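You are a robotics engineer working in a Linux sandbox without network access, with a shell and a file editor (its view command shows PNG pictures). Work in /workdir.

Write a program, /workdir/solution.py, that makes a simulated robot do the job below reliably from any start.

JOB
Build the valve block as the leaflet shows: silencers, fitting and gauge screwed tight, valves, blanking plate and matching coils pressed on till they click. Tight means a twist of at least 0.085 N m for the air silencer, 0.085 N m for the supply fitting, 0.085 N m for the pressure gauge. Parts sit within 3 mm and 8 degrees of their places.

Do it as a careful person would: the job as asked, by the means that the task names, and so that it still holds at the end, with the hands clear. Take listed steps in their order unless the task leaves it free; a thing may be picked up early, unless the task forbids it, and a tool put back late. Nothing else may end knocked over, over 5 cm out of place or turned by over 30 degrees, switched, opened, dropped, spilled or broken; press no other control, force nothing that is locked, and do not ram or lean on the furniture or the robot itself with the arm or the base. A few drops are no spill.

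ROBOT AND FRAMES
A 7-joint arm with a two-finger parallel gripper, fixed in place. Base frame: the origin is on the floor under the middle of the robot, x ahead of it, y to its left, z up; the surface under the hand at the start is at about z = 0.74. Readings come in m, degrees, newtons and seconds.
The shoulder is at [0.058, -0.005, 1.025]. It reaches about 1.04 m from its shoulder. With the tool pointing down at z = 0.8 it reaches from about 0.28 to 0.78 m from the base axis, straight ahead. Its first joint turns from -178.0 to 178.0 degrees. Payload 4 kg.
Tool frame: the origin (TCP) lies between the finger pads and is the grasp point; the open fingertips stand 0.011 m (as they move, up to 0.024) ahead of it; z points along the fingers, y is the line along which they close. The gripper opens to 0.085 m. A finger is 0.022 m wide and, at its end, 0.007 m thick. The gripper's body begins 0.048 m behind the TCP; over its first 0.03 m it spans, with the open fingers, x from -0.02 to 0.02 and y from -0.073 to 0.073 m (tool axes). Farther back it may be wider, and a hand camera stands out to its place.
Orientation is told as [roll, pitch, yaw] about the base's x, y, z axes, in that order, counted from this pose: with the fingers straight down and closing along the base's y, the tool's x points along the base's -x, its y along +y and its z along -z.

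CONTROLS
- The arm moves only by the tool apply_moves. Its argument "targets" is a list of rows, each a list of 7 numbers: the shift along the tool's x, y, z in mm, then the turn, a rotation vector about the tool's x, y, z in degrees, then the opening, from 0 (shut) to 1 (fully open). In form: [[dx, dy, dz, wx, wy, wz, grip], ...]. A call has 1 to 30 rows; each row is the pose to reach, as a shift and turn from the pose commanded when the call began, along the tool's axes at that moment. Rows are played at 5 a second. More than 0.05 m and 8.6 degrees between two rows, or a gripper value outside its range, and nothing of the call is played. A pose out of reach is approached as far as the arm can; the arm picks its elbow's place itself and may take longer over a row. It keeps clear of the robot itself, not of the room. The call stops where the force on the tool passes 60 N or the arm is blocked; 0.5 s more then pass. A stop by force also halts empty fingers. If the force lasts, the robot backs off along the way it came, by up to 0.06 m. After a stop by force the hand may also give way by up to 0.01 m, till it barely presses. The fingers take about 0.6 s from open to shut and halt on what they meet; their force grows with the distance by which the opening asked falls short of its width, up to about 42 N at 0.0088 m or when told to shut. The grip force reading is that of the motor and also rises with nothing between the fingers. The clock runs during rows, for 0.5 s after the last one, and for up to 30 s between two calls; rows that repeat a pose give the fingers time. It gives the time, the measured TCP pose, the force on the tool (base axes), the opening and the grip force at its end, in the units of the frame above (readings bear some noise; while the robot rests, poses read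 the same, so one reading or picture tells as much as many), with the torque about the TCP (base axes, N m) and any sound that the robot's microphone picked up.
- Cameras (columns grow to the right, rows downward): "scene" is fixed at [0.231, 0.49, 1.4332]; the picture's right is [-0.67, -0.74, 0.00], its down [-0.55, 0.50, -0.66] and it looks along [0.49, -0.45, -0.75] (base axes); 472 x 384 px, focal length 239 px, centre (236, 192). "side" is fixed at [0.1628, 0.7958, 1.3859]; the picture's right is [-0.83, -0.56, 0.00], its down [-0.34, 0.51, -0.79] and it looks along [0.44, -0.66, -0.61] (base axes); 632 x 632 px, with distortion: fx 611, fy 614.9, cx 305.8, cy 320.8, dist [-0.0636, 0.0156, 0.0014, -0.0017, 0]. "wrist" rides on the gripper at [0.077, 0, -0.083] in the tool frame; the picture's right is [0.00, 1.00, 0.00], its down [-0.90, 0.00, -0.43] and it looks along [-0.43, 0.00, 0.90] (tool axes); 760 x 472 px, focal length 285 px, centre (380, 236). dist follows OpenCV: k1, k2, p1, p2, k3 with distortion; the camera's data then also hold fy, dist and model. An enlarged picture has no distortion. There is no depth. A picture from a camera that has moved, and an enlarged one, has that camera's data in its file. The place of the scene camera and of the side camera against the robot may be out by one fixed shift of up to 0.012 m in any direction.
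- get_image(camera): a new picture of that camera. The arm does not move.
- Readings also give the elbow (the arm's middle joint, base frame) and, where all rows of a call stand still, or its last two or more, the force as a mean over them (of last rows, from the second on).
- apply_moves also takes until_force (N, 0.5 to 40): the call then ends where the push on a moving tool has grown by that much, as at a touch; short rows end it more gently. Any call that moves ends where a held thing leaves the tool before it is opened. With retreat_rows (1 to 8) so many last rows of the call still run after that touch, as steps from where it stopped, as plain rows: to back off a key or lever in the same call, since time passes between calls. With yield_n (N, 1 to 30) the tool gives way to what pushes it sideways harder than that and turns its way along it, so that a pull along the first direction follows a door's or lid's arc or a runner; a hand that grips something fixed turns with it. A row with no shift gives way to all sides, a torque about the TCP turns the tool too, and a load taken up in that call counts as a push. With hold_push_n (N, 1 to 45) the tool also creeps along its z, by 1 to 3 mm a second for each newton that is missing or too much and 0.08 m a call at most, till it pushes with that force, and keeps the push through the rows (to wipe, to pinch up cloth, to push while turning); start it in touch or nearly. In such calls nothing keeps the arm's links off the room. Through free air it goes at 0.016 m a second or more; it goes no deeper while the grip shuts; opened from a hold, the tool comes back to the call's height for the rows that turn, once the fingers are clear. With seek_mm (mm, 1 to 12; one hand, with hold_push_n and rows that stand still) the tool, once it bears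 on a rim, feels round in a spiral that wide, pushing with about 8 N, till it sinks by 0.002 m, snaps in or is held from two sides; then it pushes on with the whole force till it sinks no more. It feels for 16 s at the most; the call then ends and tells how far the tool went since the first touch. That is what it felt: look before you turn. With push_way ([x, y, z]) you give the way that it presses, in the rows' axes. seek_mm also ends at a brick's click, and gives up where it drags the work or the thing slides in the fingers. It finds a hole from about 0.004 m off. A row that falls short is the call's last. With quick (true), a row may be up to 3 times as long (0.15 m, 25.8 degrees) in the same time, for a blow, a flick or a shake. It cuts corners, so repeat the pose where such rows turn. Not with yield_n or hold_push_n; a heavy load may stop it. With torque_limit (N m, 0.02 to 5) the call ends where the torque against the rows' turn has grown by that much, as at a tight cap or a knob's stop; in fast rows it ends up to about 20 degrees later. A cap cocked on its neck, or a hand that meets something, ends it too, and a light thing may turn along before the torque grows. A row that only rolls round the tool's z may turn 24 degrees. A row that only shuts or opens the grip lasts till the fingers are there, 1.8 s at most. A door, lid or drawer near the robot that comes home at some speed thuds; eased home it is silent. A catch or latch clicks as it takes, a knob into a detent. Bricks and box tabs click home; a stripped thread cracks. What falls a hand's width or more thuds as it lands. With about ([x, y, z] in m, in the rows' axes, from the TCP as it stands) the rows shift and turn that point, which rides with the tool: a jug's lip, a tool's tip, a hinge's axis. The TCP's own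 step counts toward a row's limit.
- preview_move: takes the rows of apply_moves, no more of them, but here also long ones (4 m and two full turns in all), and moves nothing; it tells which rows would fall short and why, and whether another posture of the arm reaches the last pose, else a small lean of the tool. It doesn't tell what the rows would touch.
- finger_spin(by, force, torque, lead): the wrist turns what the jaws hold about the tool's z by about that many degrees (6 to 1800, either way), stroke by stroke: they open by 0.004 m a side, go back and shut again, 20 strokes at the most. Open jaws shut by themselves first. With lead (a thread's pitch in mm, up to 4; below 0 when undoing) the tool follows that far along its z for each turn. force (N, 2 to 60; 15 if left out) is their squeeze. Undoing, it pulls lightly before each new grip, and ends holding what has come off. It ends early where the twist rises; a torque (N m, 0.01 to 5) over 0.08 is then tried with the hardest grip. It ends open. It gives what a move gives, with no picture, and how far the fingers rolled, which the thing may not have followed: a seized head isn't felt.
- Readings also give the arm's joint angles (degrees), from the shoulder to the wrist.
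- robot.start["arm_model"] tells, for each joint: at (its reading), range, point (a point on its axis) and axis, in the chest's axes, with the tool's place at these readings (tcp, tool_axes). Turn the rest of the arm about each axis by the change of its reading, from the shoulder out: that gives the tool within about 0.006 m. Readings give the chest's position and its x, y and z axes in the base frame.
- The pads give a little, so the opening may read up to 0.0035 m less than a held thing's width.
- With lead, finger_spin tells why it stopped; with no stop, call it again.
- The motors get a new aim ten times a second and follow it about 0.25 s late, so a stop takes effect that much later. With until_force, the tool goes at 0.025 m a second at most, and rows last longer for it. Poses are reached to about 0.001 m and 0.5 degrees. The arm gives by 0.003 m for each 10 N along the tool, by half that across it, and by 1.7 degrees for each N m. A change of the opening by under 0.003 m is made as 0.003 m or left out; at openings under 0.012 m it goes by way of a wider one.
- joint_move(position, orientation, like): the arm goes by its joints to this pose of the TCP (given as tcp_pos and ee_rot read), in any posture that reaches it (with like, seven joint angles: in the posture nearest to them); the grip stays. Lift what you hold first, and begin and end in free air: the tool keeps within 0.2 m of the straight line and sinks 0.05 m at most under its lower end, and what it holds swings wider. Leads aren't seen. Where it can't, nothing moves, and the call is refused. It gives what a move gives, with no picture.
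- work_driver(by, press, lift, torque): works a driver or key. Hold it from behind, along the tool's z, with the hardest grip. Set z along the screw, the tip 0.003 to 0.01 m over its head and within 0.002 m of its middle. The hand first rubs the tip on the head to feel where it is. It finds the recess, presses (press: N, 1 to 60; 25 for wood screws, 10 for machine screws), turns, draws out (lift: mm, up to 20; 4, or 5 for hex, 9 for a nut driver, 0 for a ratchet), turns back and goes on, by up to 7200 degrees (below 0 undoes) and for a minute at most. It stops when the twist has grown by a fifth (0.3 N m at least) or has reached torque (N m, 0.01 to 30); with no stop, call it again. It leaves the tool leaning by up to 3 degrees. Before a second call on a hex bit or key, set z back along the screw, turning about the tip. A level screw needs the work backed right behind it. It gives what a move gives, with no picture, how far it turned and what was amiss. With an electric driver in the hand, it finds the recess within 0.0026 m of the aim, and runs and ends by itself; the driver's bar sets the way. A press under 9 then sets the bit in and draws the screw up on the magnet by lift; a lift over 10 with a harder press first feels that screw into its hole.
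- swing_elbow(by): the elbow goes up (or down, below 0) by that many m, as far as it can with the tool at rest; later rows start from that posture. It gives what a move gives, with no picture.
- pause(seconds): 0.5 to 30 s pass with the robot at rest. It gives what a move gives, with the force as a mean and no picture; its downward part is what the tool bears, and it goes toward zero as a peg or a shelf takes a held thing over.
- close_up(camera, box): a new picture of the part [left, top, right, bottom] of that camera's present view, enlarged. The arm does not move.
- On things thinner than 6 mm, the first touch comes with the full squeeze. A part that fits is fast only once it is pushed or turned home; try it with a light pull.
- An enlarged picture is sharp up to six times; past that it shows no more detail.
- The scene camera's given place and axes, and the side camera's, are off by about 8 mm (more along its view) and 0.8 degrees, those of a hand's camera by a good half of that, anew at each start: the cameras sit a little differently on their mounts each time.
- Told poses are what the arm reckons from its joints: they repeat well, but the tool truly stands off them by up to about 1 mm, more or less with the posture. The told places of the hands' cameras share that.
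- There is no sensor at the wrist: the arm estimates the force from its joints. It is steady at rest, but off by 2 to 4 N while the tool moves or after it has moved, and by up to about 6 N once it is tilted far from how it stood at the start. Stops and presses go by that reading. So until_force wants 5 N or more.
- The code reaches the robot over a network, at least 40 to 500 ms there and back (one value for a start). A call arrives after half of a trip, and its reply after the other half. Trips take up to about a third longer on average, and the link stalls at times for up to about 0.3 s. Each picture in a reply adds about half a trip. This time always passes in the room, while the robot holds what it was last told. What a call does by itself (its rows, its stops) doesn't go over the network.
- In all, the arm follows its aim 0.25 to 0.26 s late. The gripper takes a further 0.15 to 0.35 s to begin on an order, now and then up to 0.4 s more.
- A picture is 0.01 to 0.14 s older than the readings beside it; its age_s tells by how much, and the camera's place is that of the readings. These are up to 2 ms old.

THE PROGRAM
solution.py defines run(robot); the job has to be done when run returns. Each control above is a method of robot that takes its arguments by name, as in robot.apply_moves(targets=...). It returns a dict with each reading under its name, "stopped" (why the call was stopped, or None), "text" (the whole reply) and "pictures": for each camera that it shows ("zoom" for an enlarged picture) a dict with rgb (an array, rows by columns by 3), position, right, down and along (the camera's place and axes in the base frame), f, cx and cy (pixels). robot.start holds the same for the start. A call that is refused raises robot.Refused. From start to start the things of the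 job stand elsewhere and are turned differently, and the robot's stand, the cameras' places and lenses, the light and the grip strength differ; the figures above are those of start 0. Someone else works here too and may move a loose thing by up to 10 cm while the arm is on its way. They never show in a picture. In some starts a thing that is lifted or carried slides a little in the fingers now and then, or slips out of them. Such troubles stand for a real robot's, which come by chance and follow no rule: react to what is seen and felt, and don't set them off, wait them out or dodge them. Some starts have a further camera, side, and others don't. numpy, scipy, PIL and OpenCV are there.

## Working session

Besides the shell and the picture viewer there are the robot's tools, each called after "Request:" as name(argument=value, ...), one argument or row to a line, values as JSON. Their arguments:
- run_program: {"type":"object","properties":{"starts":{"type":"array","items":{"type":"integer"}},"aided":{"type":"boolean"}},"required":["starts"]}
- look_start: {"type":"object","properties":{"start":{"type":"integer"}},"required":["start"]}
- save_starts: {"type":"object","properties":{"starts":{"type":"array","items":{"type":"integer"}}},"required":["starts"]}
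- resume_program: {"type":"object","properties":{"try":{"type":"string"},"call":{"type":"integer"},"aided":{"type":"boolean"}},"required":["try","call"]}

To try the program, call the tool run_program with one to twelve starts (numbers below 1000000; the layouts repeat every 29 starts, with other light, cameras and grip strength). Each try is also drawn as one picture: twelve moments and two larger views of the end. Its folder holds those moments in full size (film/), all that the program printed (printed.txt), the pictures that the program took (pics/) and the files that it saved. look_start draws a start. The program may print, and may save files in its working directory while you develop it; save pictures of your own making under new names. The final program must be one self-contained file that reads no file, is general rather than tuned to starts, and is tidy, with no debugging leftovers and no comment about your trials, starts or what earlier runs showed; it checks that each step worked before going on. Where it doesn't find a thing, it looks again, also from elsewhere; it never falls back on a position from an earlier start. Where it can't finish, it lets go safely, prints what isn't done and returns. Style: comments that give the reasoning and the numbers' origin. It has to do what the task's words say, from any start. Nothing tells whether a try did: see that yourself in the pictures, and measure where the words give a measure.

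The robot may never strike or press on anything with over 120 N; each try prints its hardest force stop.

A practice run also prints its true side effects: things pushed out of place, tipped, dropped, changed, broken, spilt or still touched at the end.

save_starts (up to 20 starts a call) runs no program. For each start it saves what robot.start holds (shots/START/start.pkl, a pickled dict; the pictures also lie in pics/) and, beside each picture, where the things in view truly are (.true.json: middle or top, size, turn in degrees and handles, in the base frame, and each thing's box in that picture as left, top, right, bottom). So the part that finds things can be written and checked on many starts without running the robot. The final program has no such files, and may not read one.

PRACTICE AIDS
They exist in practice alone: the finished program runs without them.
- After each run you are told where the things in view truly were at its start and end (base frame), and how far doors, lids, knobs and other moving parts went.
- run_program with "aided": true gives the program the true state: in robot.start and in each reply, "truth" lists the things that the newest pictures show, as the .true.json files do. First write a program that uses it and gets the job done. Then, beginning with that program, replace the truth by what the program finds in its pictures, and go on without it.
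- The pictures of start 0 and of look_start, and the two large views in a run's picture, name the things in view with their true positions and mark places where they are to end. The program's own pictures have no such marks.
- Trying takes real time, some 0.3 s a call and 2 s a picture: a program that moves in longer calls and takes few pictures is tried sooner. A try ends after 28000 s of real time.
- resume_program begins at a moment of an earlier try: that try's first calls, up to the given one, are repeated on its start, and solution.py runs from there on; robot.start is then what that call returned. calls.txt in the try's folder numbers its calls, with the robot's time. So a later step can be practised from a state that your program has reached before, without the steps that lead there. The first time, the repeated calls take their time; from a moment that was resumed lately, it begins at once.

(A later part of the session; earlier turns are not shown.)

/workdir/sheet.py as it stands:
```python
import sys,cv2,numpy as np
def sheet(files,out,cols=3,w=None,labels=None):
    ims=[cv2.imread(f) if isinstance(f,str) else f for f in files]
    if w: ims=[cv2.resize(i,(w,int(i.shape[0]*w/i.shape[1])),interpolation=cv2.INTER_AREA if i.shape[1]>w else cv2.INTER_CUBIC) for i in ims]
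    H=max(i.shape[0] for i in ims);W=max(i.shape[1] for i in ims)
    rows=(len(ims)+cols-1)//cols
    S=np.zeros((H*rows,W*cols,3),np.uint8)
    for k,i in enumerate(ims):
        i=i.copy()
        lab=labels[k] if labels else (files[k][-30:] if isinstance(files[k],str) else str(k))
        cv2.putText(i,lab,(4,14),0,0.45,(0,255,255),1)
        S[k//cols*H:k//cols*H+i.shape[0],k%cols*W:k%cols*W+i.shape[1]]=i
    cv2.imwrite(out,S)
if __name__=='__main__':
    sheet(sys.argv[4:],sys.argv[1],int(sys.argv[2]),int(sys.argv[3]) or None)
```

```bash
cd /workdir && cat src/80_hands.py src/90_job.py; cat dev.py build.py ed.py lg.sh show.py
```

```text
# ---------------------------------------------------------------- picking, placing and fastening

# The task asks for 0.085 N m.  The fingers begin to slip on the silencer's cone at 0.2 to 0.3 N m.
TORQUE = 0.15
PITCH = 1.3         # mm; a G 1/4 thread has 1.34
GIVE = 0.3 * MM     # the arm gives by this much for each newton along the tool


class Hands:
    """Carries out the planner's moves and checks each stage."""

    def __init__(self, scene, planner):
        self.scene, self.planner = scene, planner
        self.camera, self.arm, self.world = scene.camera, scene.arm, scene.world

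    def go_near(self, T, q):
        self.arm.travel(*self.arm.kin.reach(T, q))

    def go_straight(self, T, **options):
        return self.arm.line(self.arm.kin.reach(T, self.arm.q)[0], **options)

    def back_off(self, by, **options):
        goal = shifted(self.arm.T, by)
        return self.go_straight(goal, **options) or self.go_straight(goal, **options)

    def grip(self, name, grasp, q):
        """Close the fingers on a part where it lies."""
        arm, world = self.arm, self.world
        shape, T = world.shape(name), world.poses[name]
        tool = T @ grasp.tool
        back = -Planner.BACK * tool[:3, 2]
        arm.grip(self.planner.room(name, tool, grasp)[1])
        self.go_near(shifted(tool, back), q)
        # A last look, from the very posture of the grasp: it may have been moved in the meantime.
        guess = best_fit(name, [T], leeway(1.5, 0.3, 0.3, 2), [self.camera.take_of(carry(T, shape.corners))])
        log("pre-grasp", name, round(guess.support, 2), round(guess.seen, 2), (guess.moved / ([MM] * 3 + [DEG] * 3)).round(1))  # DEV
        seen = same_roll(guess.T, T) if family(name) in ROUND_GRIPS else guess.T
        if guess.support < (0.5 if name == "fitting" else 0.62) or gap(seen, T)[1] > 10 * DEG:
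            raise Trouble(f"the {name} is not as it was")
        world.poses[name], tool = seen, seen @ grasp.tool
        self.go_straight(shifted(tool, 0.5 * back))
        if not arm.line(tool, until_force=10):
            raise Trouble(f"the fingers met something on their way to the {name}")
        opening = arm.opening
        arm.grip(0)
        if not -5 * MM < arm.width - grasp.width < 3 * MM:      # the pads give by up to 3.5 mm
            arm.grip(opening)
            raise Trouble(f"the {name} was not gripped as planned")
        arm.held, arm.hold, arm.held_width = name, inverse(grasp.tool), arm.width
        del world.poses[name]

    def pick(self, move):
        self.grip(move.name, move.grasp, move.pick)
        self.back_off(0.03 * Z, speed=0.06)

    def check_hold(self, view):
        """Measure how the part sits in the fingers; between flat pads it can slide and tip."""
        arm, name, hold = self.arm, self.arm.held, self.arm.hold
        sigma = np.array([1.5 * MM, 0.5 * MM, 3 * MM, 1 * DEG, 5 * DEG, 1 * DEG])
        guess, enough = best_fit(name, [hold], sigma, [view], True), 0.6 if name == "fitting" else 0.8
        if guess.support < enough:
            slides = [pose(turn(Y, a * DEG), (x * MM, 0, z * MM)) @ hold for x in (-6, 0, 6) for z in (0, 7) for a in (-16, 0, 16)]
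            guess = max(guess, best_fit(name, slides, 2 * sigma, [view], True), key=lambda g: g.support)
        arm.hold = view.hold = same_roll(guess.T, hold) if family(name) in ROUND_GRIPS else guess.T
        log("hold", name, round(guess.support, 2), round(guess.seen, 2), ((carry(arm.hold, guess.shape.middle) - carry(hold, guess.shape.middle)) / MM).round(1), (rotvec(arm.hold[:3, :3] @ hold[:3, :3].T) / DEG).round(1))  # DEV

    def hover(self, move):
        """Bring the held part over its place and line it up by a picture of both.  Gives its pose there."""
        arm, world, T, shape = self.arm, self.world, move.destination, self.world.shape(move.name)
        above = (travel_in(move.name, move.block) + Planner.HOVER) * Z
        self.go_near(shifted(T @ inverse(arm.hold), above), move.place)
        view = self.camera.take_of(np.vstack([carry(arm.T @ arm.hold, shape.corners), carry(T, shape.corners)]),
                                   0.03 if move.block else 0.008)
        self.check_hold(view)
        if move.block:
            block = Guess(move.block, world.poses[move.block], leeway(1.5, 0.2, 0.05, 0.3))
            fit([block], [view], (3, 2, 1.2, 0.8))
            log("block", move.block, round(block.support, 2), round(block.seen, 2), (block.moved / ([MM] * 3 + [DEG] * 3)).round(1))  # DEV
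            if block.support < 0.5:
                self.scene.locate_block(move.block)
                raise Trouble(f"the {move.block} is not as it was")
            T = block.T @ inverse(world.poses[move.block]) @ T
        tool = T @ inverse(arm.hold)
        if gap(tool, T @ move.grasp.tool)[1] > 30 * DEG or world.hand_room(tool, arm.width, floor=False) < 0:
            raise Trouble(f"the {move.name} has slid too far in the fingers")
        return T

    def height(self, T):
        """How far the held part is above its pose T."""
        return (self.arm.measured @ self.arm.hold - T)[2, 3]

    def lower(self, move, T):
        """Bring the part down until it bears on something."""
        tool = T @ inverse(self.arm.hold)
        self.go_straight(shifted(tool, (travel_in(move.name, move.block) + 4 * MM) * Z))
        self.arm.line(shifted(tool, -0.5 * MM * Z), until_force=7)
        log("lowered", move.name, move.block, round(self.height(T) / MM, 1))  # DEV

    def feel_for_hole(self, T):
        """Circle on the rim until the part drops in.  Gives T moved to where that was."""
        arm = self.arm
        arm.line(rest=2, hold_push_n=10, seek_mm=4, push_way=(-arm.T[2, :3]).tolist())
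        arm.T = arm.measured
        log("felt", round(self.height(T) / MM, 1), ((arm.measured @ arm.hold - T)[:2, 3] / MM).round(1))  # DEV
        return shifted(T, (arm.measured @ arm.hold - T)[:3, 3] * [1, 1, 0])

    def let_go(self, name, T):
        arm = self.arm
        arm.held, self.world.poses[name] = None, T
        arm.grip(self.planner.room(name, arm.T, Grasp(None, arm.held_width))[1])
        self.back_off(-Planner.BACK * arm.T[:3, 2])

    def enter(self, move, went_in):
        """Bring the held part to its place; `went_in` tries and tells whether it is in.  Gives its pose there."""
        for attempt in range(3):
            T = self.hover(move)
            self.lower(move, T)
            if went_in(T):
                return T
            if attempt:     # first a second look, then by feel
                self.lower(move, T)
                T = self.feel_for_hole(T)
                if went_in(T):
                    return T
            self.go_straight(shifted(T @ inverse(self.arm.hold), (travel_in(move.name, move.block) + Planner.HOVER) * Z), speed=0.06)
        raise Trouble(f"the {move.name} did not go into its place")

    def put(self, move):
        """Lay the held part on the bench or stand it in its holder (on the rim it would be 8 mm high)."""
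        self.let_go(move.name, self.enter(move, lambda T: not move.block or self.height(T) < 4 * MM))

    def press(self, T):
        """Press the held part home.  Tells whether it clicked.

        Push fits take up to 30 N; aiming 35 N's worth of give below the seat presses with that much at
        the least, and cannot drive the part far through the fingers.
        """
        arm, clicks = self.arm, self.arm.clicks
        if self.height(T) > 12 * MM:        # a coil that stands on top of its stem
            return False
        tool = T @ inverse(arm.hold)
        arm.line(shifted(tool, -35 * GIVE * Z), speed=0.025, rest=2)
        log("pressed", arm.held, round(self.height(T) / MM, 1), arm.force, arm.clicks - clicks)  # DEV
        arm.line(pose(tool[:3, :3], np.r_[tool[:2, 3], arm.measured[2, 3]]))
        return arm.clicks > clicks

    def screw(self, name, T):
        """Spin the part that stands in its hole until it is tight."""
        arm = self.arm
        arm.held, self.world.poses[name] = None, T
        tight = 0
        for by in (1440, 360, 360, 360):        # it takes about three turns
            arm.call("finger_spin", by=by, force=15, torque=TORQUE, lead=PITCH)
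            arm.opening = arm.width
            tight += "torque asked for" in (arm.reply["stopped"] or "")
            if tight == 2:      # the second try shows that the first stop was the seat
                break
        log("screwed", name, tight, round(self.height(T) / MM, 1))  # DEV
        self.back_off(-Planner.BACK * arm.T[:3, 2])
        if tight < 2:
            raise Trouble(f"the {name} did not come tight")

    def recover(self):
        """After any trouble: get the hand empty and into free air."""
        arm, world = self.arm, self.world
        for _ in range(2):
            if arm.held:
                try:
                    self.back_off(0.03 * Z, speed=0.06)
                    move = self.planner.set_down()
                    if move:
                        self.put(move)
                except Trouble as trouble:
                    print(f"While setting down: {trouble}.")
        if arm.held:        # the last way: straight down until it bears on something
            name, arm.held = arm.held, None
            arm.line(pose(arm.T[:3, :3], np.r_[arm.T[:2, 3], BENCH_Z]), until_force=6)
            self.let_go(name, arm.T @ arm.hold)
        if world.hand_room(arm.T, arm.width) < 0.012:
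            self.back_off(-Planner.BACK * arm.T[:3, 2])


# ---------------------------------------------------------------- the job

def seat(x, y, top):
    """A part's pose on what takes it, from the place (mm) of the hole or stem and the height it rests at."""
    return pose(None, np.array([x, y, top]) * MM)


# The leaflet's steps in their order: part -> (what takes it, its pose on that).  The ports with the
# coloured rings face the front; the valves stand with their stems to the rear.
STATIONS = {"blue": -13, "red": 27, "yellow": 67}
STEPS = {name: ("manifold", seat(x, y, 32 - 8)) for name, x, y in
         [("silencer 1", -110, 26), ("silencer 2", -110, -26), ("fitting", -60, -26), ("gauge", -60, 24),
          *((colour + " valve", x, 0) for colour, x in STATIONS.items()), ("plate", 107, 0)]}
STEPS.update({colour + " coil": (colour + " valve", seat(0, 22, 38)) for colour in STATIONS})


class Job:
    TRIES = 14      # for each part; up to three are regular moves

    def __init__(self, robot):
        self.world = World()
        self.arm = Arm(robot, self.world)
        self.camera = Camera(self.arm)
        self.scene = Scene(self.camera)
        self.planner = Planner(self.arm)
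        self.hands = Hands(self.scene, self.planner)
        self.fastened = set()       # the parts that have clicked or come tight

    def goal(self, name):
        block, on_block = STEPS[name]
        return self.world.poses[block] @ on_block

    def has_entered(self, name):
        """Whether the part already stands in its hole or on its stem."""
        T, goal = self.world.poses[name], self.goal(name)
        off = (T - goal)[:3, 3]
        askew = gap(T, goal)[1] if family(name) == "valve" else angle_between(T[:3, 2], Z)
        return np.hypot(*off[:2]) < 3 * MM and off[2] < travel_in(name, STEPS[name][0]) and askew < 8 * DEG

    def fasten(self, name, move):
        """Screw or press the held part home; with a move, it is first carried to its place."""
        hands, T = self.hands, self.goal(name)
        if family(name) in THREADED:
            if move:    # it drops about 4 mm into the hole before the thread bears
                T = hands.enter(move, lambda T: hands.height(T) < 6 * MM)
            hands.screw(name, T)
        else:
            if move:
                T = hands.enter(move, hands.press)
            else:
                T = same_roll(T, self.arm.T @ self.arm.hold)
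                if not hands.press(T) and name not in self.fastened:
                    hands.let_go(name, T)
                    raise Trouble(f"the {name} did not click")
            hands.let_go(name, T)
        self.fastened.add(name)

    def inspect(self, name):
        """Look at a fastened part from where the hand is, and if in doubt from two more sides."""
        world, shape = self.world, self.world.shape(name)
        world.poses[name] = self.goal(name)
        if not self.scene.sits_right(name, *STEPS[name], [self.camera.take_of(carry(self.goal(name), shape.corners), 0.03)]):
            views = self.scene.views_of(world.middle(name), shape.radius + 0.05, ignore=[name])
            if not self.scene.sits_right(name, *STEPS[name], views):
                raise Trouble(f"the {name} does not sit right")

    def advance(self, name):
        """Make one move toward fitting the part.  Tells whether it now stands in its holder."""
        block = STEPS[name][0]
        if self.has_entered(name):
            picks = self.planner.picks(name, [0])
            if not picks:
                raise Trouble(f"there is no room to take the {name}")
            self.hands.grip(name, picks[0][1][0], picks[0][2])
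            move = None
        else:
            move = self.planner.next_move(name, self.goal(name), block)
            if move.name != name:
                self.scene.locate(move.name)
                move = self.planner.to_bench(move.name, avoid=self.world.middle(name)) or move
            log("== move", move.name, "->", move.block, "cost", round(move.cost, 1), "lean", round(angle_between(move.grasp.tool[:3, 2], -Z) / DEG), "w", move.grasp.width, move.destination[:3, 3])  # DEV
            self.hands.pick(move)
            if move.block != block:
                self.hands.put(move)
                return move.block is not None
        self.fasten(name, move)
        self.inspect(name)
        self.world.fitted.append(name)
        return False

    def fit_part(self, name):
        placed, troubles = False, 0
        for _ in range(self.TRIES):
            checkpoint(self, name)  # DEV
            try:
                if not placed:
                    self.scene.locate(name)
                    log("== at", name, self.world.middle(name), round(angle_between(self.world.poses[name][:3, 2], Z) / DEG))  # DEV
                placed = self.advance(name)
                if name in self.world.fitted:
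                    return
            except Trouble as trouble:
                print(f"Trying again: {trouble}.")
                log("TROUBLE", trouble)  # DEV
                placed, troubles = False, troubles + 1
                self.hands.recover()
                if troubles % 3 == 0:       # something round it may not be as it is thought to be
                    self.scene.search(self.scene.scan())
        raise Trouble(f"the {name} could not be fitted")

    def final_check(self):
        """The parts that do not sit right, seen from three sides."""
        views = self.scene.views_of(self.world.middle("manifold"), 0.12, 3, ["manifold", *self.world.fitted], 0.4)
        return [name for name in STEPS if not self.scene.sits_right(name, *STEPS[name], views)]

    def run(self):
        if not self.world.poses:  # DEV
            pass  # DEV
        self.scene.survey() if not RESUME else restore(self)  # DEV
        for name in STEPS:
            if name not in self.world.fitted:
                self.fit_part(name)
        doubtful = self.final_check()
        log("== final", doubtful)  # DEV


def run(robot):
    robot = _Resumed(robot) if RESUME else robot  # DEV
    job = Job(robot)
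    try:
        job.run()
    except Trouble as trouble:
        print(f"Giving up: {trouble}.")
    missing = [name for name in STEPS if name not in job.world.fitted]
    print("Not done: " + ", ".join(missing) if missing else "The valve block is built.")
import pickle as _pickle, time as _time
_LOG=None; _N=[0]; _T0=_time.time()
def log(*a):
    global _LOG
    if _LOG is None: _LOG=open('log.txt','w')
    np.set_printoptions(suppress=True,precision=4,linewidth=170)
    print(*a,file=_LOG,flush=True)
def log_call(control,arguments,reply,goal):
    _N[0]+=1
    extra=[l for l in reply['text'].split('\n') if not l.startswith(('t:','tcp_pos','ee_rot','force:','moment:','gripper_width','grip_force','joint angles','elbow','chest','joints allow','mean force','truth'))]
    a={k:v for k,v in arguments.items() if k not in('targets','position','orientation','like')}
    e='' if goal is None else 'err%s'%((np.array(reply['tcp_pos'])-goal[:3,3])*1000).round(1)
    log(f"  #{_N[0]} t={reply['t']} {control} {len(arguments.get('targets',[])) or ''} {a or ''} p={reply['tcp_pos']} r={reply['ee_rot']} F={reply['force']} w={reply['gripper_width']*1000:.1f} gf={reply['grip_force']} {e} q={np.round(reply['joint angles']).astype(int).tolist()}",' | '.join(extra))
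PICS=[]
def log_picture(camera,picture):
    _N[0]+=1
    ok,b=cv2.imencode('.png',picture['rgb'])
    rec=dict(n=_N[0],pic={k:v for k,v in picture.items() if k!='rgb'},png=b,width=camera.arm.width,fix=camera.fix.copy(),poses={k:v.copy() for k,v in camera.world.poses.items()},held=camera.arm.held,hold=camera.arm.hold,bench=camera.world.bench,colour=camera.bench_colour)
    with open('views.pkl','ab') as f: _pickle.dump(rec,f)
    PICS.append(_N[0]); log(f'  #{_N[0]} picture {len(PICS)-1} f={picture["f"]} real={_time.time()-_T0:.0f}')
VERBOSE=3
RESUME=None
class _Resumed:
    def __init__(s,robot): s._r=robot; s.start={**robot.start,**RESUME['start']}; _N[0]=RESUME['n']; s.start['pictures']['wrist']['rgb']=np.zeros(RESUME['shape'],np.uint8)
    def __getattr__(s,k): return getattr(s._r,k)
def checkpoint(job,label):
    w=job.world; s=job.arm.robot.start; p=dict(s['pictures']['wrist']); p['rgb']=np.zeros_like(p['rgb'])
    st=dict(n=_N[0],label=label,poses=dict(w.poses),fitted=list(w.fitted),bench=w.bench,fix=job.camera.fix,colour=job.camera.bench_colour,T=job.arm.T,opening=job.arm.opening,fastened=set(job.fastened),q=job.arm.q,
            start={**{k:s[k] for k in('arm_model','chest axes','chest position')},'pictures':{'wrist':p}})
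    p['rgb']=np.broadcast_to(np.uint8(0),p['rgb'].shape); st['start']['pictures']['wrist']={k:v for k,v in p.items() if k!='rgb'}; st['shape']=p['rgb'].shape
    with open('states.pkl','ab') as f: _pickle.dump(st,f)
    log('== checkpoint',_N[0],label)
def restore(job,st=None):
    st=st or RESUME; w=job.world; w.poses=dict(st['poses']); w.fitted=list(st['fitted']); w.bench=st['bench']; job.camera.fix=st['fix']; job.camera.bench_colour=st['colour']; job.arm.T=st['T']; job.arm.opening=st['opening']; job.fastened=set(st['fastened'])
    job.scene.set_fences()
import sys,glob,re,pickle,base64,zlib
def source(final=False,extra=()):
    parts=[open(f).read() for f in sorted(glob.glob('/workdir/src/*.py'))]
    s=''.join(parts)
    if final: return ''.join(l for l in s.splitlines(True) if not l.rstrip().endswith('# DEV'))
    return s+'\n'+open('/workdir/dev.py').read()+''.join('\n'+open(f).read() for f in extra)
def states(run):
    import os
    out=[]
    if not os.path.exists(f'runs/{run}/states.pkl'): return out
    f=open(f'runs/{run}/states.pkl','rb')
    while True:
        try: out.append(pickle.load(f))
        except EOFError: return out
if __name__=='__main__':
    a=sys.argv[1:]; s=source('--final' in a,[f for f in a if f.endswith('.py')])
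    if '--resume' in a:
        run,n=a[a.index('--resume')+1:][:2]; n=int(n)
        st=[x for x in states(run) if x['n']==n][-1]
        s+='\nimport base64,zlib\nRESUME=_pickle.loads(zlib.decompress(base64.b64decode(%r)))\n'%base64.b64encode(zlib.compress(pickle.dumps(st))).decode()
    compile(s,'solution.py','exec'); open('/workdir/solution.py','w').write(s); print(len(s.splitlines()),'lines')
def sub(f,a,b,cnt=1):
    f=_f(f); s=open(f).read(); assert a in s,(f,a); open(f,'w').write(s.replace(a,b) if cnt==0 else s.replace(a,b,cnt))
def between(f,a,b,new):
    f=_f(f); s=open(f).read(); i=s.index(a); j=s.index(b,i) if b else len(s); open(f,'w').write(s[:i]+new+s[j:])
def _f(f):
    import glob
    return glob.glob(f'/workdir/src/{f}_*.py')[0] if isinstance(f,int) else f
#!/bin/bash
# lg.sh run : high-level log
grep -v -E "^  #[0-9]+ (picture|t=[0-9.]+ (joint_move|apply_moves))|^[a-z 12]+ \[(\(|\])" runs/$1/log.txt | sed -E 's/ q=\[[^]]*\]//; s/\{.by.: ([0-9]+)[^}]*\}/\1/; s/the twist at the wrist rose to the torque asked for/TIGHT/; s/ gf=[0-9.]+//; s/fingers rolled/rolled/; s/ +/ /g' | cut -c1-${2:-200}
from lib import *
# show.py run cols width idx...   (idx like 12, 12p = paint map, 12r = raw, 12h = with hand)
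w,a,c,V=replay(sys.argv[1]); ims=[]
for s in sys.argv[4:]:
    v=V[int(s.rstrip('prh'))]; at(v)
    ims.append(paintmap(v) if s[-1]=='p' else bright(v,.6) if s[-1]=='r' else overlay(v,hand=s[-1]=='h'))
sheet(ims,'v/a.png',int(sys.argv[2]),int(sys.argv[3]),labels=sys.argv[4:])
```

```bash
cd /workdir && cat lib.py; ls runs; ./lg.sh 012_start0 170 | sed -n 1,140p
```

```text
import sys,pickle,time
sys.path.insert(0,'/workdir')
from build import source
open('/tmp/_sol.py','w').write(source())
exec(compile(source(),'/tmp/_sol.py','exec'))
from sheet import sheet
np.set_printoptions(suppress=True,precision=4,linewidth=170)
def log(*a): print(*a)
class FakeRobot:
    class Refused(Exception): pass
    def __init__(s,n): s.start=pickle.load(open(f'/workdir/shots/{n}/start.pkl','rb'))
def load_views(run,cam):
    out=[]; import glob
    f=open(glob.glob(f'/workdir/runs/{run}/views.pkl')[0],'rb')
    while True:
        try: r=pickle.load(f)
        except EOFError: return out
        v=View(cam,dict(r['pic'],rgb=cv2.imdecode(r['png'],1)),r['width']); v.rec=r; out.append(v)
def bright(v,g=.65): return (255*(v.rgb[:,:,::-1]/255.)**g).astype(np.uint8).copy()
def setup(n,run='008'):
    r=FakeRobot(n%29 if n>39 else n); w=World(); a=Arm(r,w); c=Camera(a)
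    V=load_views(f'{run}_start{n}',c)
    return w,a,c,V
def yaw_of(T): return math.degrees(math.atan2(T[1,0],T[0,0]))
def draw(v,gs,im=None,g=.75):
    im=bright(v,g) if im is None else im
    for q in gs:
        P=visible_edges(q.shape,q.placed(v),v.eye)[0]
        for u in v.project(P):
            if v.shows(u): cv2.circle(im,tuple((u*16).astype(int).tolist()),10,(255,0,255),-1,cv2.LINE_AA,4)
    return im
def truth(n):
    import tab
    out=[]
    for t in tab.things(n%29 if n>39 else n):
        if 'module' in t['name'] or 'label' in t['name']: continue
        out.append(t)
    return out
def fixs(c): return np.r_[c.fix[:3,3]/MM,rotvec(c.fix[:3,:3])/DEG].round(2)
TN={'silencer':'air silencer','fitting':'supply fitting','gauge':'pressure gauge','plate':'blanking plate','manifold':'valve manifold'}
def tname(name):
    k=World.kind(name); return TN.get(k,k.replace(' coil',' solenoid coil'))
def err(g,tr):
    m=carry(g.T,g.shape.middle); c=[t for t in tr if t['name']==tname(g.name)]
    if not c: return 'no truth',m.round(3)
    t=min(c,key=lambda t:np.linalg.norm(m-t['centre']))
    return ((m-t['centre'])/MM).round(1).tolist(),round(math.degrees(math.acos(g.T[2,2]))),t['tilt']
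def paintmap(v):
    p=v.paints(); col={'blue':(255,80,0),'red':(0,0,255),'gold':(0,220,255),'black':(60,0,60),'bench':(90,110,120),'chrome':(255,255,255)}
    return np.clip(sum(p[k][...,None]*np.array(c) for k,c in col.items()),0,255).astype(np.uint8)
def replay(run):
    """views with the world as it was when each was taken"""
    n=int(run.split('start')[1].split('_')[0]); r=FakeRobot(n%29); w=World(); a=Arm(r,w); c=Camera(a); V=load_views(run,c)
    for v in V: v.held,v.hold=v.rec['held'],v.rec['hold']
    return w,a,c,V
def at(v):
    c=v.camera; c.fix=v.rec['fix']; c.world.poses=dict(v.rec['poses']); c.world.bench=v.rec['bench']; c.bench_colour=v.rec['colour']; return v
def overlay(v,g=.6,extra=(),hand=False,keep=False):
    if not keep: at(v)
    im=bright(v,g); G=[Guess(k,T,LOOSE) for k,T in v.camera.world.poses.items()]+([Guess(v.held,v.hold,LOOSE,True)] if v.held else [])
    for q in G+list(extra):
        P=visible_edges(q.shape,q.placed(v),v.eye)[0]; P=P[~v.hidden(P,[q.name])]
        for u in v.project(P): cv2.circle(im,tuple((u*16).astype(int).tolist()),9,(0,255,0) if q in extra else (255,0,255),-1,cv2.LINE_AA,4)
    if hand:
        for s in Hand.at(v.width).pads[::2]:
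            for u in v.project(carry(v.tool,s.edges(1*MM)[:,:3])):
                if v.shows(u): cv2.circle(im,tuple((u*16).astype(int).tolist()),9,(255,255,0),-1,cv2.LINE_AA,4)
    return im
002_start1
004_start0
005_start14
006_start14
007_start14
007_start26
008_start0
008_start10
008_start12
008_start21
008_start3
008_start5
009_start14
009_start26
010_start26
011_start26
012_start0
012_start14
012_start26
calibrated [-0.85 4. -2.03 0.14 -0.19 -0.03] [0.84, 0.34, 0.84, 0.85, 0.7]
== checkpoint 57 silencer 1
== at silencer 1 [0.6124 0.3536 0.7482] 94
== move silencer 1 -> fitting holder cost 1.4 lean 60 w 0.016 [0.6132 0.4287 0.747 ]
pre-grasp silencer 1 0.99 1.0 [-0.3 1.5 -0. 0. 0. -0.2]
hold silencer 1 0.98 0.55 [-0.2 0.8 -0.9] [0.6 0.4 1. ]
block fitting holder 0.99 0.8 [-1.1 -1.2 -0.2 -0. 0. 0.1]
lowered silencer 1 fitting holder 1.1
== checkpoint 77 silencer 1
== move silencer 1 -> manifold cost 0.4 lean 0 w 0.016 [0.5343 0.1293 0.7634]
pre-grasp silencer 1 1.0 0.81 [ 0.6 -0. 0. 0. 0. -0.3]
hold silencer 1 0.95 0.62 [ 0.2 0.9 -0.1] [0.6 1.5 0. ]
block manifold 1.0 0.21 [ 0. -0.5 0. -0. 0. 0. ]
lowered silencer 1 manifold 4.2
 #96 t=267.5 finger_spin 1440 p=[0.5345, 0.1303, 0.8126] r=[-0.5, 1.0, -4.8] F=[1.5, 0.5, -0.9] w=24.0 rolled: 920.0 | strokes: 6
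 #97 t=292.9 finger_spin 360 p=[0.5349, 0.1293, 0.8122] r=[1.0, 0.9, 81.0] F=[-0.9, -0.7, 0.3] w=22.7 rolled: 144.0 | strokes: 3 | stopped: TIGHT
 #98 t=304.8 finger_spin 360 p=[0.5346, 0.1294, 0.8123] r=[0.7, 0.8, 71.2] F=[0.9, -0.4, -0.3] w=24.0 rolled: 2.0 | strokes: 2 | stopped: TIGHT
screwed silencer 1 2 2.5
sits silencer 1 1 0.93 0.28 [-0.3 0.8 0. 0. -0. 0.1] 0.96 0.99 [-0.2 -0.1 1. ] 0.2
== checkpoint 100 silencer 2
== at silencer 2 [0.6485 0.5566 0.7482] 94
== move silencer 2 -> None cost 1.6 lean 120 w 0.016 [0.5724 0.2517 0.7499]
pre-grasp silencer 2 0.99 1.0 [ 0.6 -0.1 -0. -0. -0. -0. ]
hold silencer 2 0.97 0.64 [0.7 0.8 0.9] [ 0.1 -0. -0.2]
lowered silencer 2 None -0.2
== checkpoint 124 silencer 2
== at silencer 2 [0.5616 0.2687 0.7483] 94
== move silencer 2 -> fitting holder cost 1.3 lean 52 w 0.016 [0.6132 0.4287 0.747 ]
pre-grasp silencer 2 0.99 1.0 [ 0.1 0.8 0. 0. -0. -0.1]
hold silencer 2 0.93 0.57 [ 0.1 0.8 -0.9] [0.5 0.9 0.7]
block fitting holder 0.89 0.7 [-1. -1.6 -0.2 -0. 0. 0.1]
lowered silencer 2 fitting holder 1.1
== checkpoint 146 silencer 2
== move silencer 2 -> manifold cost 0.4 lean 0 w 0.016 [0.5716 0.093 0.7635]
pre-grasp silencer 2 1.0 0.88 [ 0.5 -0.1 0. -0. -0. -0.9]
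hold silencer 2 0.99 0.53 [0.5 0.4 0.2] [0.2 1. 0. ]
block manifold 1.0 0.17 [ 0.4 -0.4 0. -0. 0. 0.1]
lowered silencer 2 manifold 4.3
 #164 t=489.1 finger_spin 1440 p=[0.5724, 0.0932, 0.8126] r=[-0.2, 0.1, -13.9] F=[-0.4, -1.1, 0.0] w=24.0 rolled: 960.0 | strokes: 6
 #165 t=513.9 finger_spin 360 p=[0.572, 0.0933, 0.8125] r=[0.1, 0.1, 104.9] F=[1.4, -1.9, -1.3] w=22.7 rolled: 95.0 | strokes: 3 | stopped: TIGHT
 #166 t=525.7 finger_spin 360 p=[0.5719, 0.0936, 0.8127] r=[0.0, 0.1, 95.9] F=[3.8, -0.5, -0.6] w=24.0 rolled: 2.0 | strokes: 2 | stopped: TIGHT
screwed silencer 2 2 2.5
sits silencer 2 1 0.78 0.26 [-0.3 0.1 -0. 0. -0. 0.2] 1.0 1.0 [ 0. -0.1 0.9] 0.3
== checkpoint 168 fitting
== at fitting [0.5474 0.3471 0.7488] 90
== move fitting -> None cost 0.8 lean 90 w 0.02 [0.5709 0.2942 0.7491]
pre-grasp fitting 0.85 1.0 [ 0.3 -0.5 -0. -0. -0. -0.2]
hold fitting 0.9 1.0 [ 1.1 0.8 -1.1] [0. 1.7 0.6]
lowered fitting None 1.1
== checkpoint 189 fitting
== at fitting [0.5629 0.3075 0.749 ] 90
== move fitting -> fitting holder cost 2.2 lean 52 w 0.02 [0.6132 0.4287 0.747 ]
pre-grasp fitting 0.9 1.0 [ 0.2 1.1 -0. 0. 0. 0.5]
hold fitting 0.97 0.61 [-1.2 0.9 2.6] [0.4 0.4 0.5]
block fitting holder 0.98 0.68 [-0.9 -2. -0.2 -0. 0. 0.2]
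lowered fitting fitting holder 0.8
== checkpoint 210 fitting
== move fitting -> manifold cost 1.0 lean 0 w 0.018000000000000002 [0.6064 0.1289 0.7635]
pre-grasp fitting 0.86 0.89 [ 1.1 0.3 0. -0. -0. -0.2]
hold fitting 0.93 0.75 [ 0.5 1. -0.3] [ 0.4 0. -0. ]
block manifold 0.99 0.25 [ 0.6 -1.1 0.1 -0. 0. 0.1]
lowered fitting manifold 4.7
 #229 t=706.5 finger_spin 1440 p=[0.6066, 0.1293, 0.803] r=[-0.1, 0.4, -4.5] F=[3.6, -1.6, -1.1] w=27.5 rolled: 950.0 | strokes: 6
 #230 t=731.4 finger_spin 360 p=[0.6073, 0.1285, 0.8033] r=[0.6, -0.1, 107.3] F=[2.0, -0.1, 1.2] w=27.5 rolled: 114.0 | strokes: 3 | stopped: TIGHT
 #231 t=742.9 finger_spin 360 p=[0.6072, 0.1287, 0.8035] r=[0.5, -0.2, 105.3] F=[2.0, -0.4, -0.4] w=28.0 rolled: 3.0 | strokes: 2 | stopped: TIGHT
screwed fitting 2 2.9
sits fitting 1 0.87 0.25 [-0.4 -0.1 0. 0. -0. 0.2] 0.98 1.0 [-0. -0. 0.9] 0.7
== checkpoint 233 gauge
== at gauge [0.5668 0.5576 0.7599] 90
== move gauge -> None cost 0.9 lean 105 w 0.04 [0.575 0.2872 0.76 ]
pre-grasp gauge 0.98 1.0 [ 0.9 0.5 -0.1 -0.1 -0. 0.1]
hold gauge 0.97 0.91 [0.9 1. 1.2] [-0. -0.3 0.1]
lowered gauge None -0.2
== checkpoint 258 gauge
== at gauge [0.5609 0.308 0.7595] 90
== move gauge -> fitting holder cost 1.0 lean 45 w 0.04 [0.6132 0.4287 0.747 ]
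pre-grasp gauge 0.97 1.0 [ 0.3 0.6 0.2 -0. -0. 0. ]
hold gauge 1.0 0.95 [-0.1 0.7 0.4] [ 0.7 -0.2 0.7]
block fitting holder 1.0 0.54 [-1.7 0.1 -0.1 -0. 0. 0.2]
lowered gauge fitting holder -0.8
== checkpoint 280 gauge
== move gauge -> manifold cost 0.2 lean 0 w 0.04 [0.5706 0.1637 0.7634]
pre-grasp gauge 1.0 1.0 [-0.2 0. -0.2 -0.1 -0.1 -0.2]
hold gauge 0.98 0.9 [-0.9 0.8 1.5] [1. 0.7 0. ]
block manifold 0.99 0.47 [-0.5 -0.3 0.1 0. -0. 0.2]
lowered gauge manifold 4.0
 #297 t=932.7 finger_spin 1440 p=[0.5719, 0.1633, 0.8248] r=[0.5, -0.1, 5.7] F=[2.3, 0.4, 0.1] w=57.9 rolled: 820.0 | strokes: 6
 #298 t=972.0 finger_spin 360 p=[0.5713, 0.1645, 0.8247] r=[-1.3, -0.7, 163.6] F=[1.1, 1.5, -0.5] w=58.4 rolled: 251.0 | strokes: 4 | stopped: TIGHT
 #299 t=984.5 finger_spin 360 p=[0.5709, 0.1653, 0.8255] r=[-1.3, -0.8, 158.8] F=[2.9, -1.1, -0.7] w=59.2 rolled: 2.0 | strokes: 2 | stopped: TIGHT
screwed gauge 2 1.8
sits gauge 1 0.61 0.22 [ 0.7 -1. 0. -0. 0. -0.1] 1.0 1.0 [-0.8 1.1 -0.2] 1.5
== checkpoint 301 blue valve
== at blue valve [ 0.7432 -0.2202 0.7495] 90
== move blue valve -> None cost 1.8 lean 105 w 0.076 [ 0.5951 -0.2702 0.75 ]
pre-grasp blue valve 0.96 1.0 [1. 0. 0.1 0.1 0.1 0.1]
hold blue valve 1.0 0.93 [0.4 1. 0. ] [0.3 0.7 0.1]
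lowered blue valve None 0.2
== checkpoint 324 blue valve
== at blue valve [ 0.5632 -0.2702 0.7495] 90
== move blue valve -> valve holder cost 2.7 lean 45 w 0.076 [ 0.6781 -0.1155 0.7469]
pre-grasp blue valve 0.97 1.0 [-1.3 -0.4 -0.5 0. 0.1 0. ]
REFUSED joint_move {'position': [0.6020051284414162, -0.21579826464755153, 0.8504552585225176], 'orientation': [24.064931008071163, 13.194411007656633, -142.0501093753135
TROUBLE joint_move was refused: it found no way there; nothing moved
hold blue valve 0.98 0.87 [0.2 0.8 1. ] [-0.7 -0.7 0.2]
block valve holder 0.97 0.2 [-1. -0.7 -0.1 -0. -0. -0.1]
lowered blue valve valve holder 8.4
hold blue valve 0.99 0.89 [ 0.1 0.1 -0.1] [-0. -0.1 -0.1]
block valve holder 0.93 0.22 [-1.2 -1.1 -0.1 -0. 0. -0. ]
lowered blue valve valve holder 8.6
lowered blue valve valve holder 8.6
felt 0.4 [-0.8 5.8]
== checkpoint 357 blue valve
== at blue valve [0.6768 0.0248 0.7788] 0
== move blue valve -> manifold cost 0.8 lean 0 w 0.02 [0.6206 0.1807 0.7635]
pre-grasp blue valve 0.99 0.99 [-0.3 -0.6 -0.1 -0. 0.1 -0. ]
hold blue valve 0.96 0.88 [-0. 1.1 0.5] [ 0.9 0.2 -0.5]
block manifold 0.19 0.63 [ 2.1 -1. 0. 0. -0. -0.2]
block found again manifold [0.92, 0.89, 0.45, 0.49] (np.float64(0.0024739346129201627), np.float64(0.04791770861612588))
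TROUBLE the manifold is not as it was
hold blue valve 0.96 0.88 [-0.3 0.1 0.3] [-0.5 -0.6 0.4]
block valve holder 0.9 0.63 [-1.1 0.8 0. 0. -0. -0. ]
lowered blue valve valve holder -0.4
== checkpoint 395 blue valve
== at blue valve [ 0.6786 -0.1154 0.7787] 0
== move blue valve -> manifold cost 0.7 lean 0 w 0.02 [0.6214 0.179 0.7635]
pre-grasp blue valve 0.98 0.99 [-0.8 -0.2 -0. -0. 0.1 0. ]
hold blue valve 0.91 0.88 [-0.1 1.1 -0.1] [ 0.8 -0.1 -0.2]
block manifold 0.79 0.63 [ 0.7 1.1 0.1 -0. 0. -0. ]
lowered blue valve manifold 6.9
pressed blue valve -0.5 [-6.1 -2.9 15.4] 1
sits blue valve 1 0.79 0.6 [ 0.6 1.1 0.2 -0. 0. -0. ] 0.97 0.93 [ 0.8 -0.5 -0.7] 1.0
== checkpoint 420 red valve
== at red valve [ 0.626 -0.1683 0.7494] 90
== move red valve -> valve holder cost 2.9 lean 45 w 0.076 [ 0.6781 -0.1155 0.7469]
pre-grasp red valve 0.94 1.0 [-1. -1. -0.4 -0. 0.1 0.1]
hold red valve 0.93 0.92 [1.2 0.9 2.1] [-0.5 -0. -0.3]
block valve holder 0.98 0.49 [ 1.2 1.3 0.2 -0. 0. 0.2]
lowered red valve valve holder 0.1
== checkpoint 444 red valve
== move red valve -> manifold cost 0.9 lean 0 w 0.02 [0.6506 0.2063 0.7635]
```

```bash
cd /workdir && ./lg.sh 012_start0 170 | sed -n 141,260p | cut -c1-150
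```

```text
pre-grasp red valve 1.0 1.0 [-1. -0.7 -0.2 0. -0. -0.4]
hold red valve 0.93 0.8 [-0.3 1. 0.6] [ 0.6 0.5 -0.2]
block manifold 0.85 0.45 [-1.1 0.7 -0.1 0. 0. -0.1]
lowered red valve manifold 7.9
pressed red valve 0.2 [-2.6 -2. 12.9] 1
sits red valve 1 0.82 0.44 [-1.1 0.5 -0. 0. -0. -0.1] 0.99 1.0 [ 0.3 -0.1 -0.6] 0.7
== checkpoint 466 yellow valve
== at yellow valve [ 0.8616 -0.0809 0.7493] 90
== move yellow valve -> valve holder cost 2.8 lean 52 w 0.076 [ 0.6781 -0.1155 0.7469]
pre-grasp yellow valve 0.98 1.0 [ 0.3 1.4 0.3 -0.1 -0.1 -0.4]
TROUBLE no free way for the arm
hold yellow valve 0.97 0.9 [-1.2 1.1 0.8] [ 0.3 0.1 -0.2]
block valve holder 1.0 0.13 [-0.7 1.6 -0. 0. -0. 0.1]
lowered yellow valve valve holder -0.3
== checkpoint 490 yellow valve
== at yellow valve [ 0.6778 -0.1154 0.7782] 0
== move yellow valve -> manifold cost 0.9 lean 0 w 0.076 [0.6799 0.2336 0.7635]
pre-grasp yellow valve 0.97 0.76 [-0.7 1.2 0.3 -0. -0. -0.2]
hold yellow valve 0.95 0.86 [-0.3 1. 0.5] [-0.3 -0.3 0.2]
block manifold 0.96 0.1 [-0.4 2.2 0.1 0. -0. 0. ]
lowered yellow valve manifold 7.1
pressed yellow valve 3.5 [-5.2 -4.5 19.7] 0
hold yellow valve 0.92 0.85 [-0.2 0.1 0. ] [0.2 0.6 0.1]
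block manifold 0.98 0.1 [-0.6 2. 0. 0. -0. -0. ]
lowered yellow valve manifold 7.1
pressed yellow valve 3.8 [-7.5 -1.3 17.7] 0
sits yellow valve 1 0.83 0.21 [-0.3 1.8 0.1 0. -0. 0.1] 0.97 1.0 [ 0.5 0.1 -0.3] 0.7
== checkpoint 523 plate
== at plate [ 0.6769 -0.0227 0.7579] 0
== move plate -> manifold cost 1.5 lean 0 w 0.02 [0.7091 0.2609 0.7635]
pre-grasp plate 1.0 0.9 [-0.5 -1.3 -0.2 0. -0. -0. ]
hold plate 0.96 0.83 [-0.6 1. 0.6] [ 0.7 -0.6 0.1]
block manifold 0.72 0.15 [-1.3 0.7 0. 0. 0. 0. ]
lowered plate manifold -0.1
pressed plate -0.4 [-1.7 -1.9 12.8] 0
hold plate 0.98 0.83 [-0.4 0.1 0.7] [-0.1 -0.9 0.1]
block manifold 0.69 0.15 [-1.1 0.5 0. 0. 0. -0. ]
lowered plate manifold 6.1
pressed plate 5.9 [-3.5 -3.8 19.9] 0
lowered plate manifold 5.5
felt -1.4 [-0.8 1.4]
pressed plate -1.7 [-3.9 -3.7 10.6] 0
hold plate 0.98 0.83 [-0.4 0. 0.1] [-0.1 -2.7 0. ]
block manifold 0.61 0.15 [-0.9 0.5 0. -0. 0. 0. ]
lowered plate manifold 5.8
pressed plate 4.9 [-5.1 -5.8 18.8] 0
lowered plate manifold 4.9
felt -2.1 [-1.3 1.9]
pressed plate -2.5 [-5.6 -3.7 12.9] 0
TROUBLE the plate did not go into its place
hold plate 0.9 0.83 [ 0.4 -0.1 -1.6] [-0.3 -0.8 -0.2]
block valve holder 0.76 0.6 [-1.3 -0.5 -0. 0. -0. 0.1]
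lowered plate valve holder -1.3
== checkpoint 581 plate
== at plate [0.6782 0.0221 0.7572] 0
== move plate -> manifold cost 1.4 lean 0 w 0.02 [0.7091 0.2609 0.7635]
pre-grasp plate 1.0 0.9 [-1.3 0.1 -0.1 -0. -0. 0. ]
hold plate 0.98 0.82 [-0.3 1.1 0.2] [ 0.8 -0.7 -0.1]
block manifold 0.64 0.15 [-1. 0.7 0. 0. 0. 0. ]
lowered plate manifold -0.3
pressed plate -0.6 [-4.3 -2.6 14. ] 0
hold plate 0.99 0.83 [-0.3 0. 0.4] [-0. -0.4 0.1]
block manifold 0.78 0.15 [-0.9 0.7 0. 0. 0. -0. ]
lowered plate manifold 6.1
pressed plate 6.0 [-3. -3.9 18.6] 0
lowered plate manifold 5.8
felt -2.4 [0. 1.9]
pressed plate -2.4 [-1.3 0.1 7.4] 0
TROUBLE stopped on the way: None
== checkpoint 624 plate
== at plate [0.6784 0.2481 0.7746] 3
TROUBLE there is no room to take the plate
== checkpoint 658 plate
== at plate [0.6788 0.2479 0.7748] 1
TROUBLE there is no room to take the plate
== checkpoint 663 plate
== at plate [0.6788 0.2489 0.7733] 3
TROUBLE there is no room to take the plate
== checkpoint 667 plate
== at plate [0.6788 0.249 0.7733] 3
TROUBLE there is no room to take the plate
== checkpoint 701 plate
== at plate [0.6785 0.2481 0.7752] 1
TROUBLE there is no room to take the plate
== checkpoint 706 plate
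== at plate [0.6787 0.2484 0.7751] 1
TROUBLE there is no room to take the plate
== checkpoint 710 plate
== at plate [0.6788 0.2493 0.7729] 4
TROUBLE there is no room to take the plate
== checkpoint 744 plate
== at plate [0.6788 0.2481 0.7752] 1
TROUBLE there is no room to take the plate
== checkpoint 749 plate
== at plate [0.6787 0.2489 0.7731] 4
TROUBLE there is no room to take the plate
== checkpoint 753 plate
== at plate [0.6785 0.2479 0.7749] 2
TROUBLE there is no room to take the plate
== checkpoint 787 plate
== at plate [0.6788 0.2483 0.7752] 1
TROUBLE there is no room to take the plate
== checkpoint 792 plate
== at plate [0.6786 0.2486 0.7736] 6
TROUBLE there is no room to take the plate
```

```bash
cd /workdir && sed -n '/checkpoint 324/,/checkpoint 357/p' runs/012_start0/log.txt | cut -c1-260
```

```text
== checkpoint 324 blue valve
  #325 t=1039.8 joint_move   p=[0.4973, -0.2703, 0.9834] r=[0.0, 8.0, 179.9] F=[2.1, -0.9, -1.2] w=85.1 gf=0.0 err[-0.4 -0.1 -0.2] q=[-35, 26, 0, 85, -5, 62, 36] 
  #326 picture 71 f=879.7 real=789
  #327 t=1043.4 joint_move   p=[0.5937, -0.2116, 0.9824] r=[9.2, -20.5, -153.4] F=[1.5, -1.8, -0.7] w=85.1 gf=0.1 err[ 0.1  0.4 -0.9] q=[-11, 47, 0, 51, 20, 93, 39] 
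  #328 picture 72 f=1052.0 real=792
blue valve [(0.87, 0.97, [0.563, -0.27, 0.748], 91), (0.87, 0.96, [0.563, -0.27, 0.748], 91), (0.75, 0.81, [0.563, -0.27, 0.748], 91)]
== at blue valve [ 0.5632 -0.2702  0.7495] 90
== move blue valve -> valve holder cost 2.7 lean 45 w 0.076 [ 0.6781 -0.1155  0.7469]
  #329 t=1049.9 apply_moves 4  p=[0.5936, -0.2118, 0.9823] r=[9.2, -20.5, -153.5] F=[1.4, -1.7, -0.7] w=85.1 gf=0.0 err[-0.   0.2 -1. ] q=[-11, 47, 0, 51, 20, 93, 39] 
  #330 t=1053.3 joint_move   p=[0.5737, -0.231, 0.9178] r=[27.5, -5.3, -164.3] F=[1.3, -0.3, -1.0] w=85.1 gf=0.1 err[ 0.2  0.1 -0.9] q=[-8, 36, 3, 88, 32, 53, 8] 
  #331 t=1057.5 joint_move   p=[0.5537, -0.2505, 0.855] r=[27.2, 17.4, -163.8] F=[1.0, -1.6, -3.8] w=85.1 gf=0.0 err[ 0.2  0.2 -0.4] q=[-9, 33, 16, 114, 41, 6, -8] 
  #332 t=1060.6 joint_move   p=[0.5336, -0.2705, 0.8217] r=[0.2, 45.3, -179.5] F=[-1.0, 0.2, -1.3] w=85.1 gf=0.1 err[ 0.1 -0.2 -0.3] q=[-49, 42, -3, 121, 64, -34, -20] 
  #333 t=1062.0 joint_move   p=[0.534, -0.2701, 0.7917] r=[0.2, 45.3, -179.4] F=[0.4, -0.9, -1.1] w=85.1 gf=0.0 err[ 0.5  0.2 -0.3] q=[-48, 46, -1, 121, 58, -37, -14] 
  #334 picture 73 f=903.0 real=806
pre-grasp blue valve 0.97 1.0 [-1.3 -0.4 -0.5  0.   0.1  0. ]
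  #335 t=1063.9 apply_moves 1  p=[0.5485, -0.2709, 0.7755] r=[0.2, 45.3, -179.4] F=[0.7, -1.0, -0.8] w=85.1 gf=0.0 err[ 0.3 -0.2 -0.2] q=[-46, 49, -1, 119, 56, -37, -13] 
  #336 t=1065.8 apply_moves 1 {'until_force': 10} p=[0.5639, -0.2706, 0.7596] r=[0.2, 45.3, -179.4] F=[-1.3, -1.3, -0.3] w=85.1 gf=0.0 err[-0.2  0.  -0.2] q=[-44, 52, -1, 117, 54, -37, -12] 
  #337 t=1068.0 apply_moves 4  p=[0.5641, -0.2707, 0.76] r=[0.3, 45.3, -179.4] F=[-1.1, -1.9, -0.5] w=76.0 gf=41.9 err[-0.  -0.1  0.2] q=[-44, 52, -1, 117, 54, -37, -12] 
  #338 t=1069.6 apply_moves 3  p=[0.564, -0.2708, 0.7899] r=[0.3, 45.3, -179.4] F=[-0.3, -2.5, -1.1] w=76.0 gf=41.4 err[-0.1 -0.2  0.1] q=[-46, 47, -3, 117, 58, -34, -17] 
  #339 t=1071.7 joint_move   p=[0.5639, -0.272, 0.8509] r=[0.2, 45.1, -179.6] F=[-2.8, -0.9, -2.5] w=76.0 gf=42.1 err[-0.1 -0.7  0.5] q=[-50, 39, -9, 116, 70, -26, -31] 
REFUSED joint_move {'position': [0.6020051284414162, -0.21579826464755153, 0.8504552585225176], 'orientation': [24.064931008071163, 13.194411007656633, -142.0501093753135], 'like': [-34.12238343304352, 37.15660140095243, -19.70222004512444, 104.86448974722049,
TROUBLE joint_move was refused: it found no way there; nothing moved
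  #340 t=1073.8 apply_moves 3  p=[0.5642, -0.272, 0.8804] r=[0.2, 45.1, -179.6] F=[-1.2, -0.7, -1.3] w=76.0 gf=41.5 err[ 0.2 -0.7 -0. ] q=[-52, 35, -12, 115, 80, -24, -41] 
  #341 t=1077.8 joint_move   p=[0.603, -0.1774, 0.8576] r=[-7.9, 31.6, 134.9] F=[1.2, -0.9, -2.8] w=76.0 gf=41.6 err[ 0.5 -0.   0.5] q=[-5, 33, 12, 112, 36, 5, -65] 
  #342 t=1081.1 joint_move   p=[0.6404, -0.0828, 0.857] r=[-10.1, -1.4, 104.5] F=[0.0, -2.1, -0.3] w=76.0 gf=41.5 err[ 0.1  0.1 -0.1] q=[-17, 42, -11, 82, 2, 47, -67] 
  #343 t=1083.9 joint_move   p=[0.6786, 0.0119, 0.8571] r=[-0.1, -44.9, 90.1] F=[2.1, -0.2, -2.7] w=76.0 gf=41.4 err[0.5 0.2 0. ] q=[-25, 64, -16, 54, -30, 79, -64] 
  #344 t=1085.2 joint_move   p=[0.678, 0.0113, 0.7965] r=[-0.1, -44.9, 90.1] F=[0.8, -0.4, -1.9] w=76.0 gf=42.0 err[-0.1 -0.4 -0.6] q=[-25, 68, -15, 55, -30, 74, -60] 
  #345 picture 74 f=357.0 real=824
hold blue valve 0.98 0.87 [0.2 0.8 1. ] [-0.7 -0.7  0.2]
block valve holder 0.97 0.2 [-1.  -0.7 -0.1 -0.  -0.  -0.1]
  #346 t=1087.3 apply_moves 1  p=[0.6776, 0.0098, 0.7896] r=[-0.9, -44.3, 90.4] F=[0.6, -0.4, -2.6] w=76.0 gf=41.4 err[-0.2 -0.6 -0.5] q=[-25, 68, -15, 57, -30, 72, -59] 
  #347 t=1088.9 apply_moves 1 {'until_force': 7} p=[0.6777, 0.0101, 0.7865] r=[-0.8, -44.2, 90.4] F=[-0.6, -1.5, -1.1] w=76.0 gf=41.5 err[-0.1 -0.3  8.9] q=[-25, 69, -15, 56, -30, 72, -59] stopped in row 1: the force on the tool changed by as much as was asked
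lowered blue valve valve holder 8.4
  #348 t=1090.1 apply_moves 1  p=[0.6778, 0.0109, 0.7977] r=[-0.7, -44.2, 89.8] F=[0.3, -0.6, -2.8] w=76.0 gf=41.6 err[-0.   0.5 -0.4] q=[-25, 67, -15, 57, -30, 72, -60] 
  #349 t=1091.3 joint_move   p=[0.6794, 0.0105, 0.7978] r=[-0.9, -44.2, 90.4] F=[-0.1, -0.7, -2.1] w=76.0 gf=41.6 err[ 0.6 -0.6 -0.4] q=[-24, 68, -15, 56, -30, 73, -60] 
  #350 picture 75 f=361.2 real=829
hold blue valve 0.99 0.89 [ 0.1  0.1 -0.1] [-0.  -0.1 -0.1]
block valve holder 0.93 0.22 [-1.2 -1.1 -0.1 -0.   0.  -0. ]
  #351 t=1093.2 apply_moves 1  p=[0.6781, 0.01, 0.7902] r=[-0.9, -44.2, 89.9] F=[2.0, -0.6, -1.3] w=76.0 gf=41.5 err[ 0.3 -0.1  0.1] q=[-25, 68, -15, 57, -30, 72, -59] 
  #352 t=1094.8 apply_moves 1 {'until_force': 7} p=[0.6777, 0.0101, 0.7867] r=[-0.8, -44.1, 89.9] F=[1.3, -0.2, -0.3] w=76.0 gf=41.9 err[-0.1 -0.   9.1] q=[-25, 68, -15, 57, -30, 72, -59] stopped in row 1: the force on the tool changed by as much as was asked;
lowered blue valve valve holder 8.6
  #353 t=1096.0 apply_moves 1  p=[0.6778, 0.0099, 0.7894] r=[-0.9, -44.1, 89.9] F=[1.1, -0.3, -2.6] w=76.0 gf=41.4 err[-0.  -0.2 -0.7] q=[-25, 68, -15, 57, -30, 72, -59] 
  #354 t=1097.6 apply_moves 1 {'until_force': 7} p=[0.6778, 0.0102, 0.7866] r=[-0.6, -44.3, 89.8] F=[1.1, -0.6, -0.5] w=76.0 gf=41.6 err[-0.   0.1  9. ] q=[-24, 69, -15, 57, -30, 72, -59] stopped in row 1: the force on the tool changed by as much as was asked;
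lowered blue valve valve holder 8.6
  #355 t=1106.0 apply_moves 3 {'hold_push_n': 10, 'seek_mm': 4, 'push_way': [0.6984152854310058, 0.007494579800911311, 0.7156534918170485]} p=[0.6772, 0.0157, 0.7784] r=[-0.6, -44.7, 90.6] F=[1.5, -2.8, 0.3] w=76.0 gf=41.5 err[-0.6  5.5 -8.2] q=[-24, 70, -15, 
felt 0.4 [-0.8  5.8]
  #356 t=1108.1 apply_moves 4  p=[0.6772, 0.0157, 0.7784] r=[-0.6, -44.7, 90.6] F=[1.5, -2.4, -0.3] w=85.1 gf=0.1 err[0. 0. 0.] q=[-24, 70, -15, 56, -30, 72, -59] 
  #357 t=1109.5 apply_moves 2  p=[0.6764, -0.016, 0.8098] r=[-0.6, -44.7, 90.5] F=[2.1, -2.7, -1.7] w=85.1 gf=0.1 err[-0.7 -0.  -0.6] q=[-26, 68, -14, 53, -30, 78, -60] 
== checkpoint 357 blue valve
```

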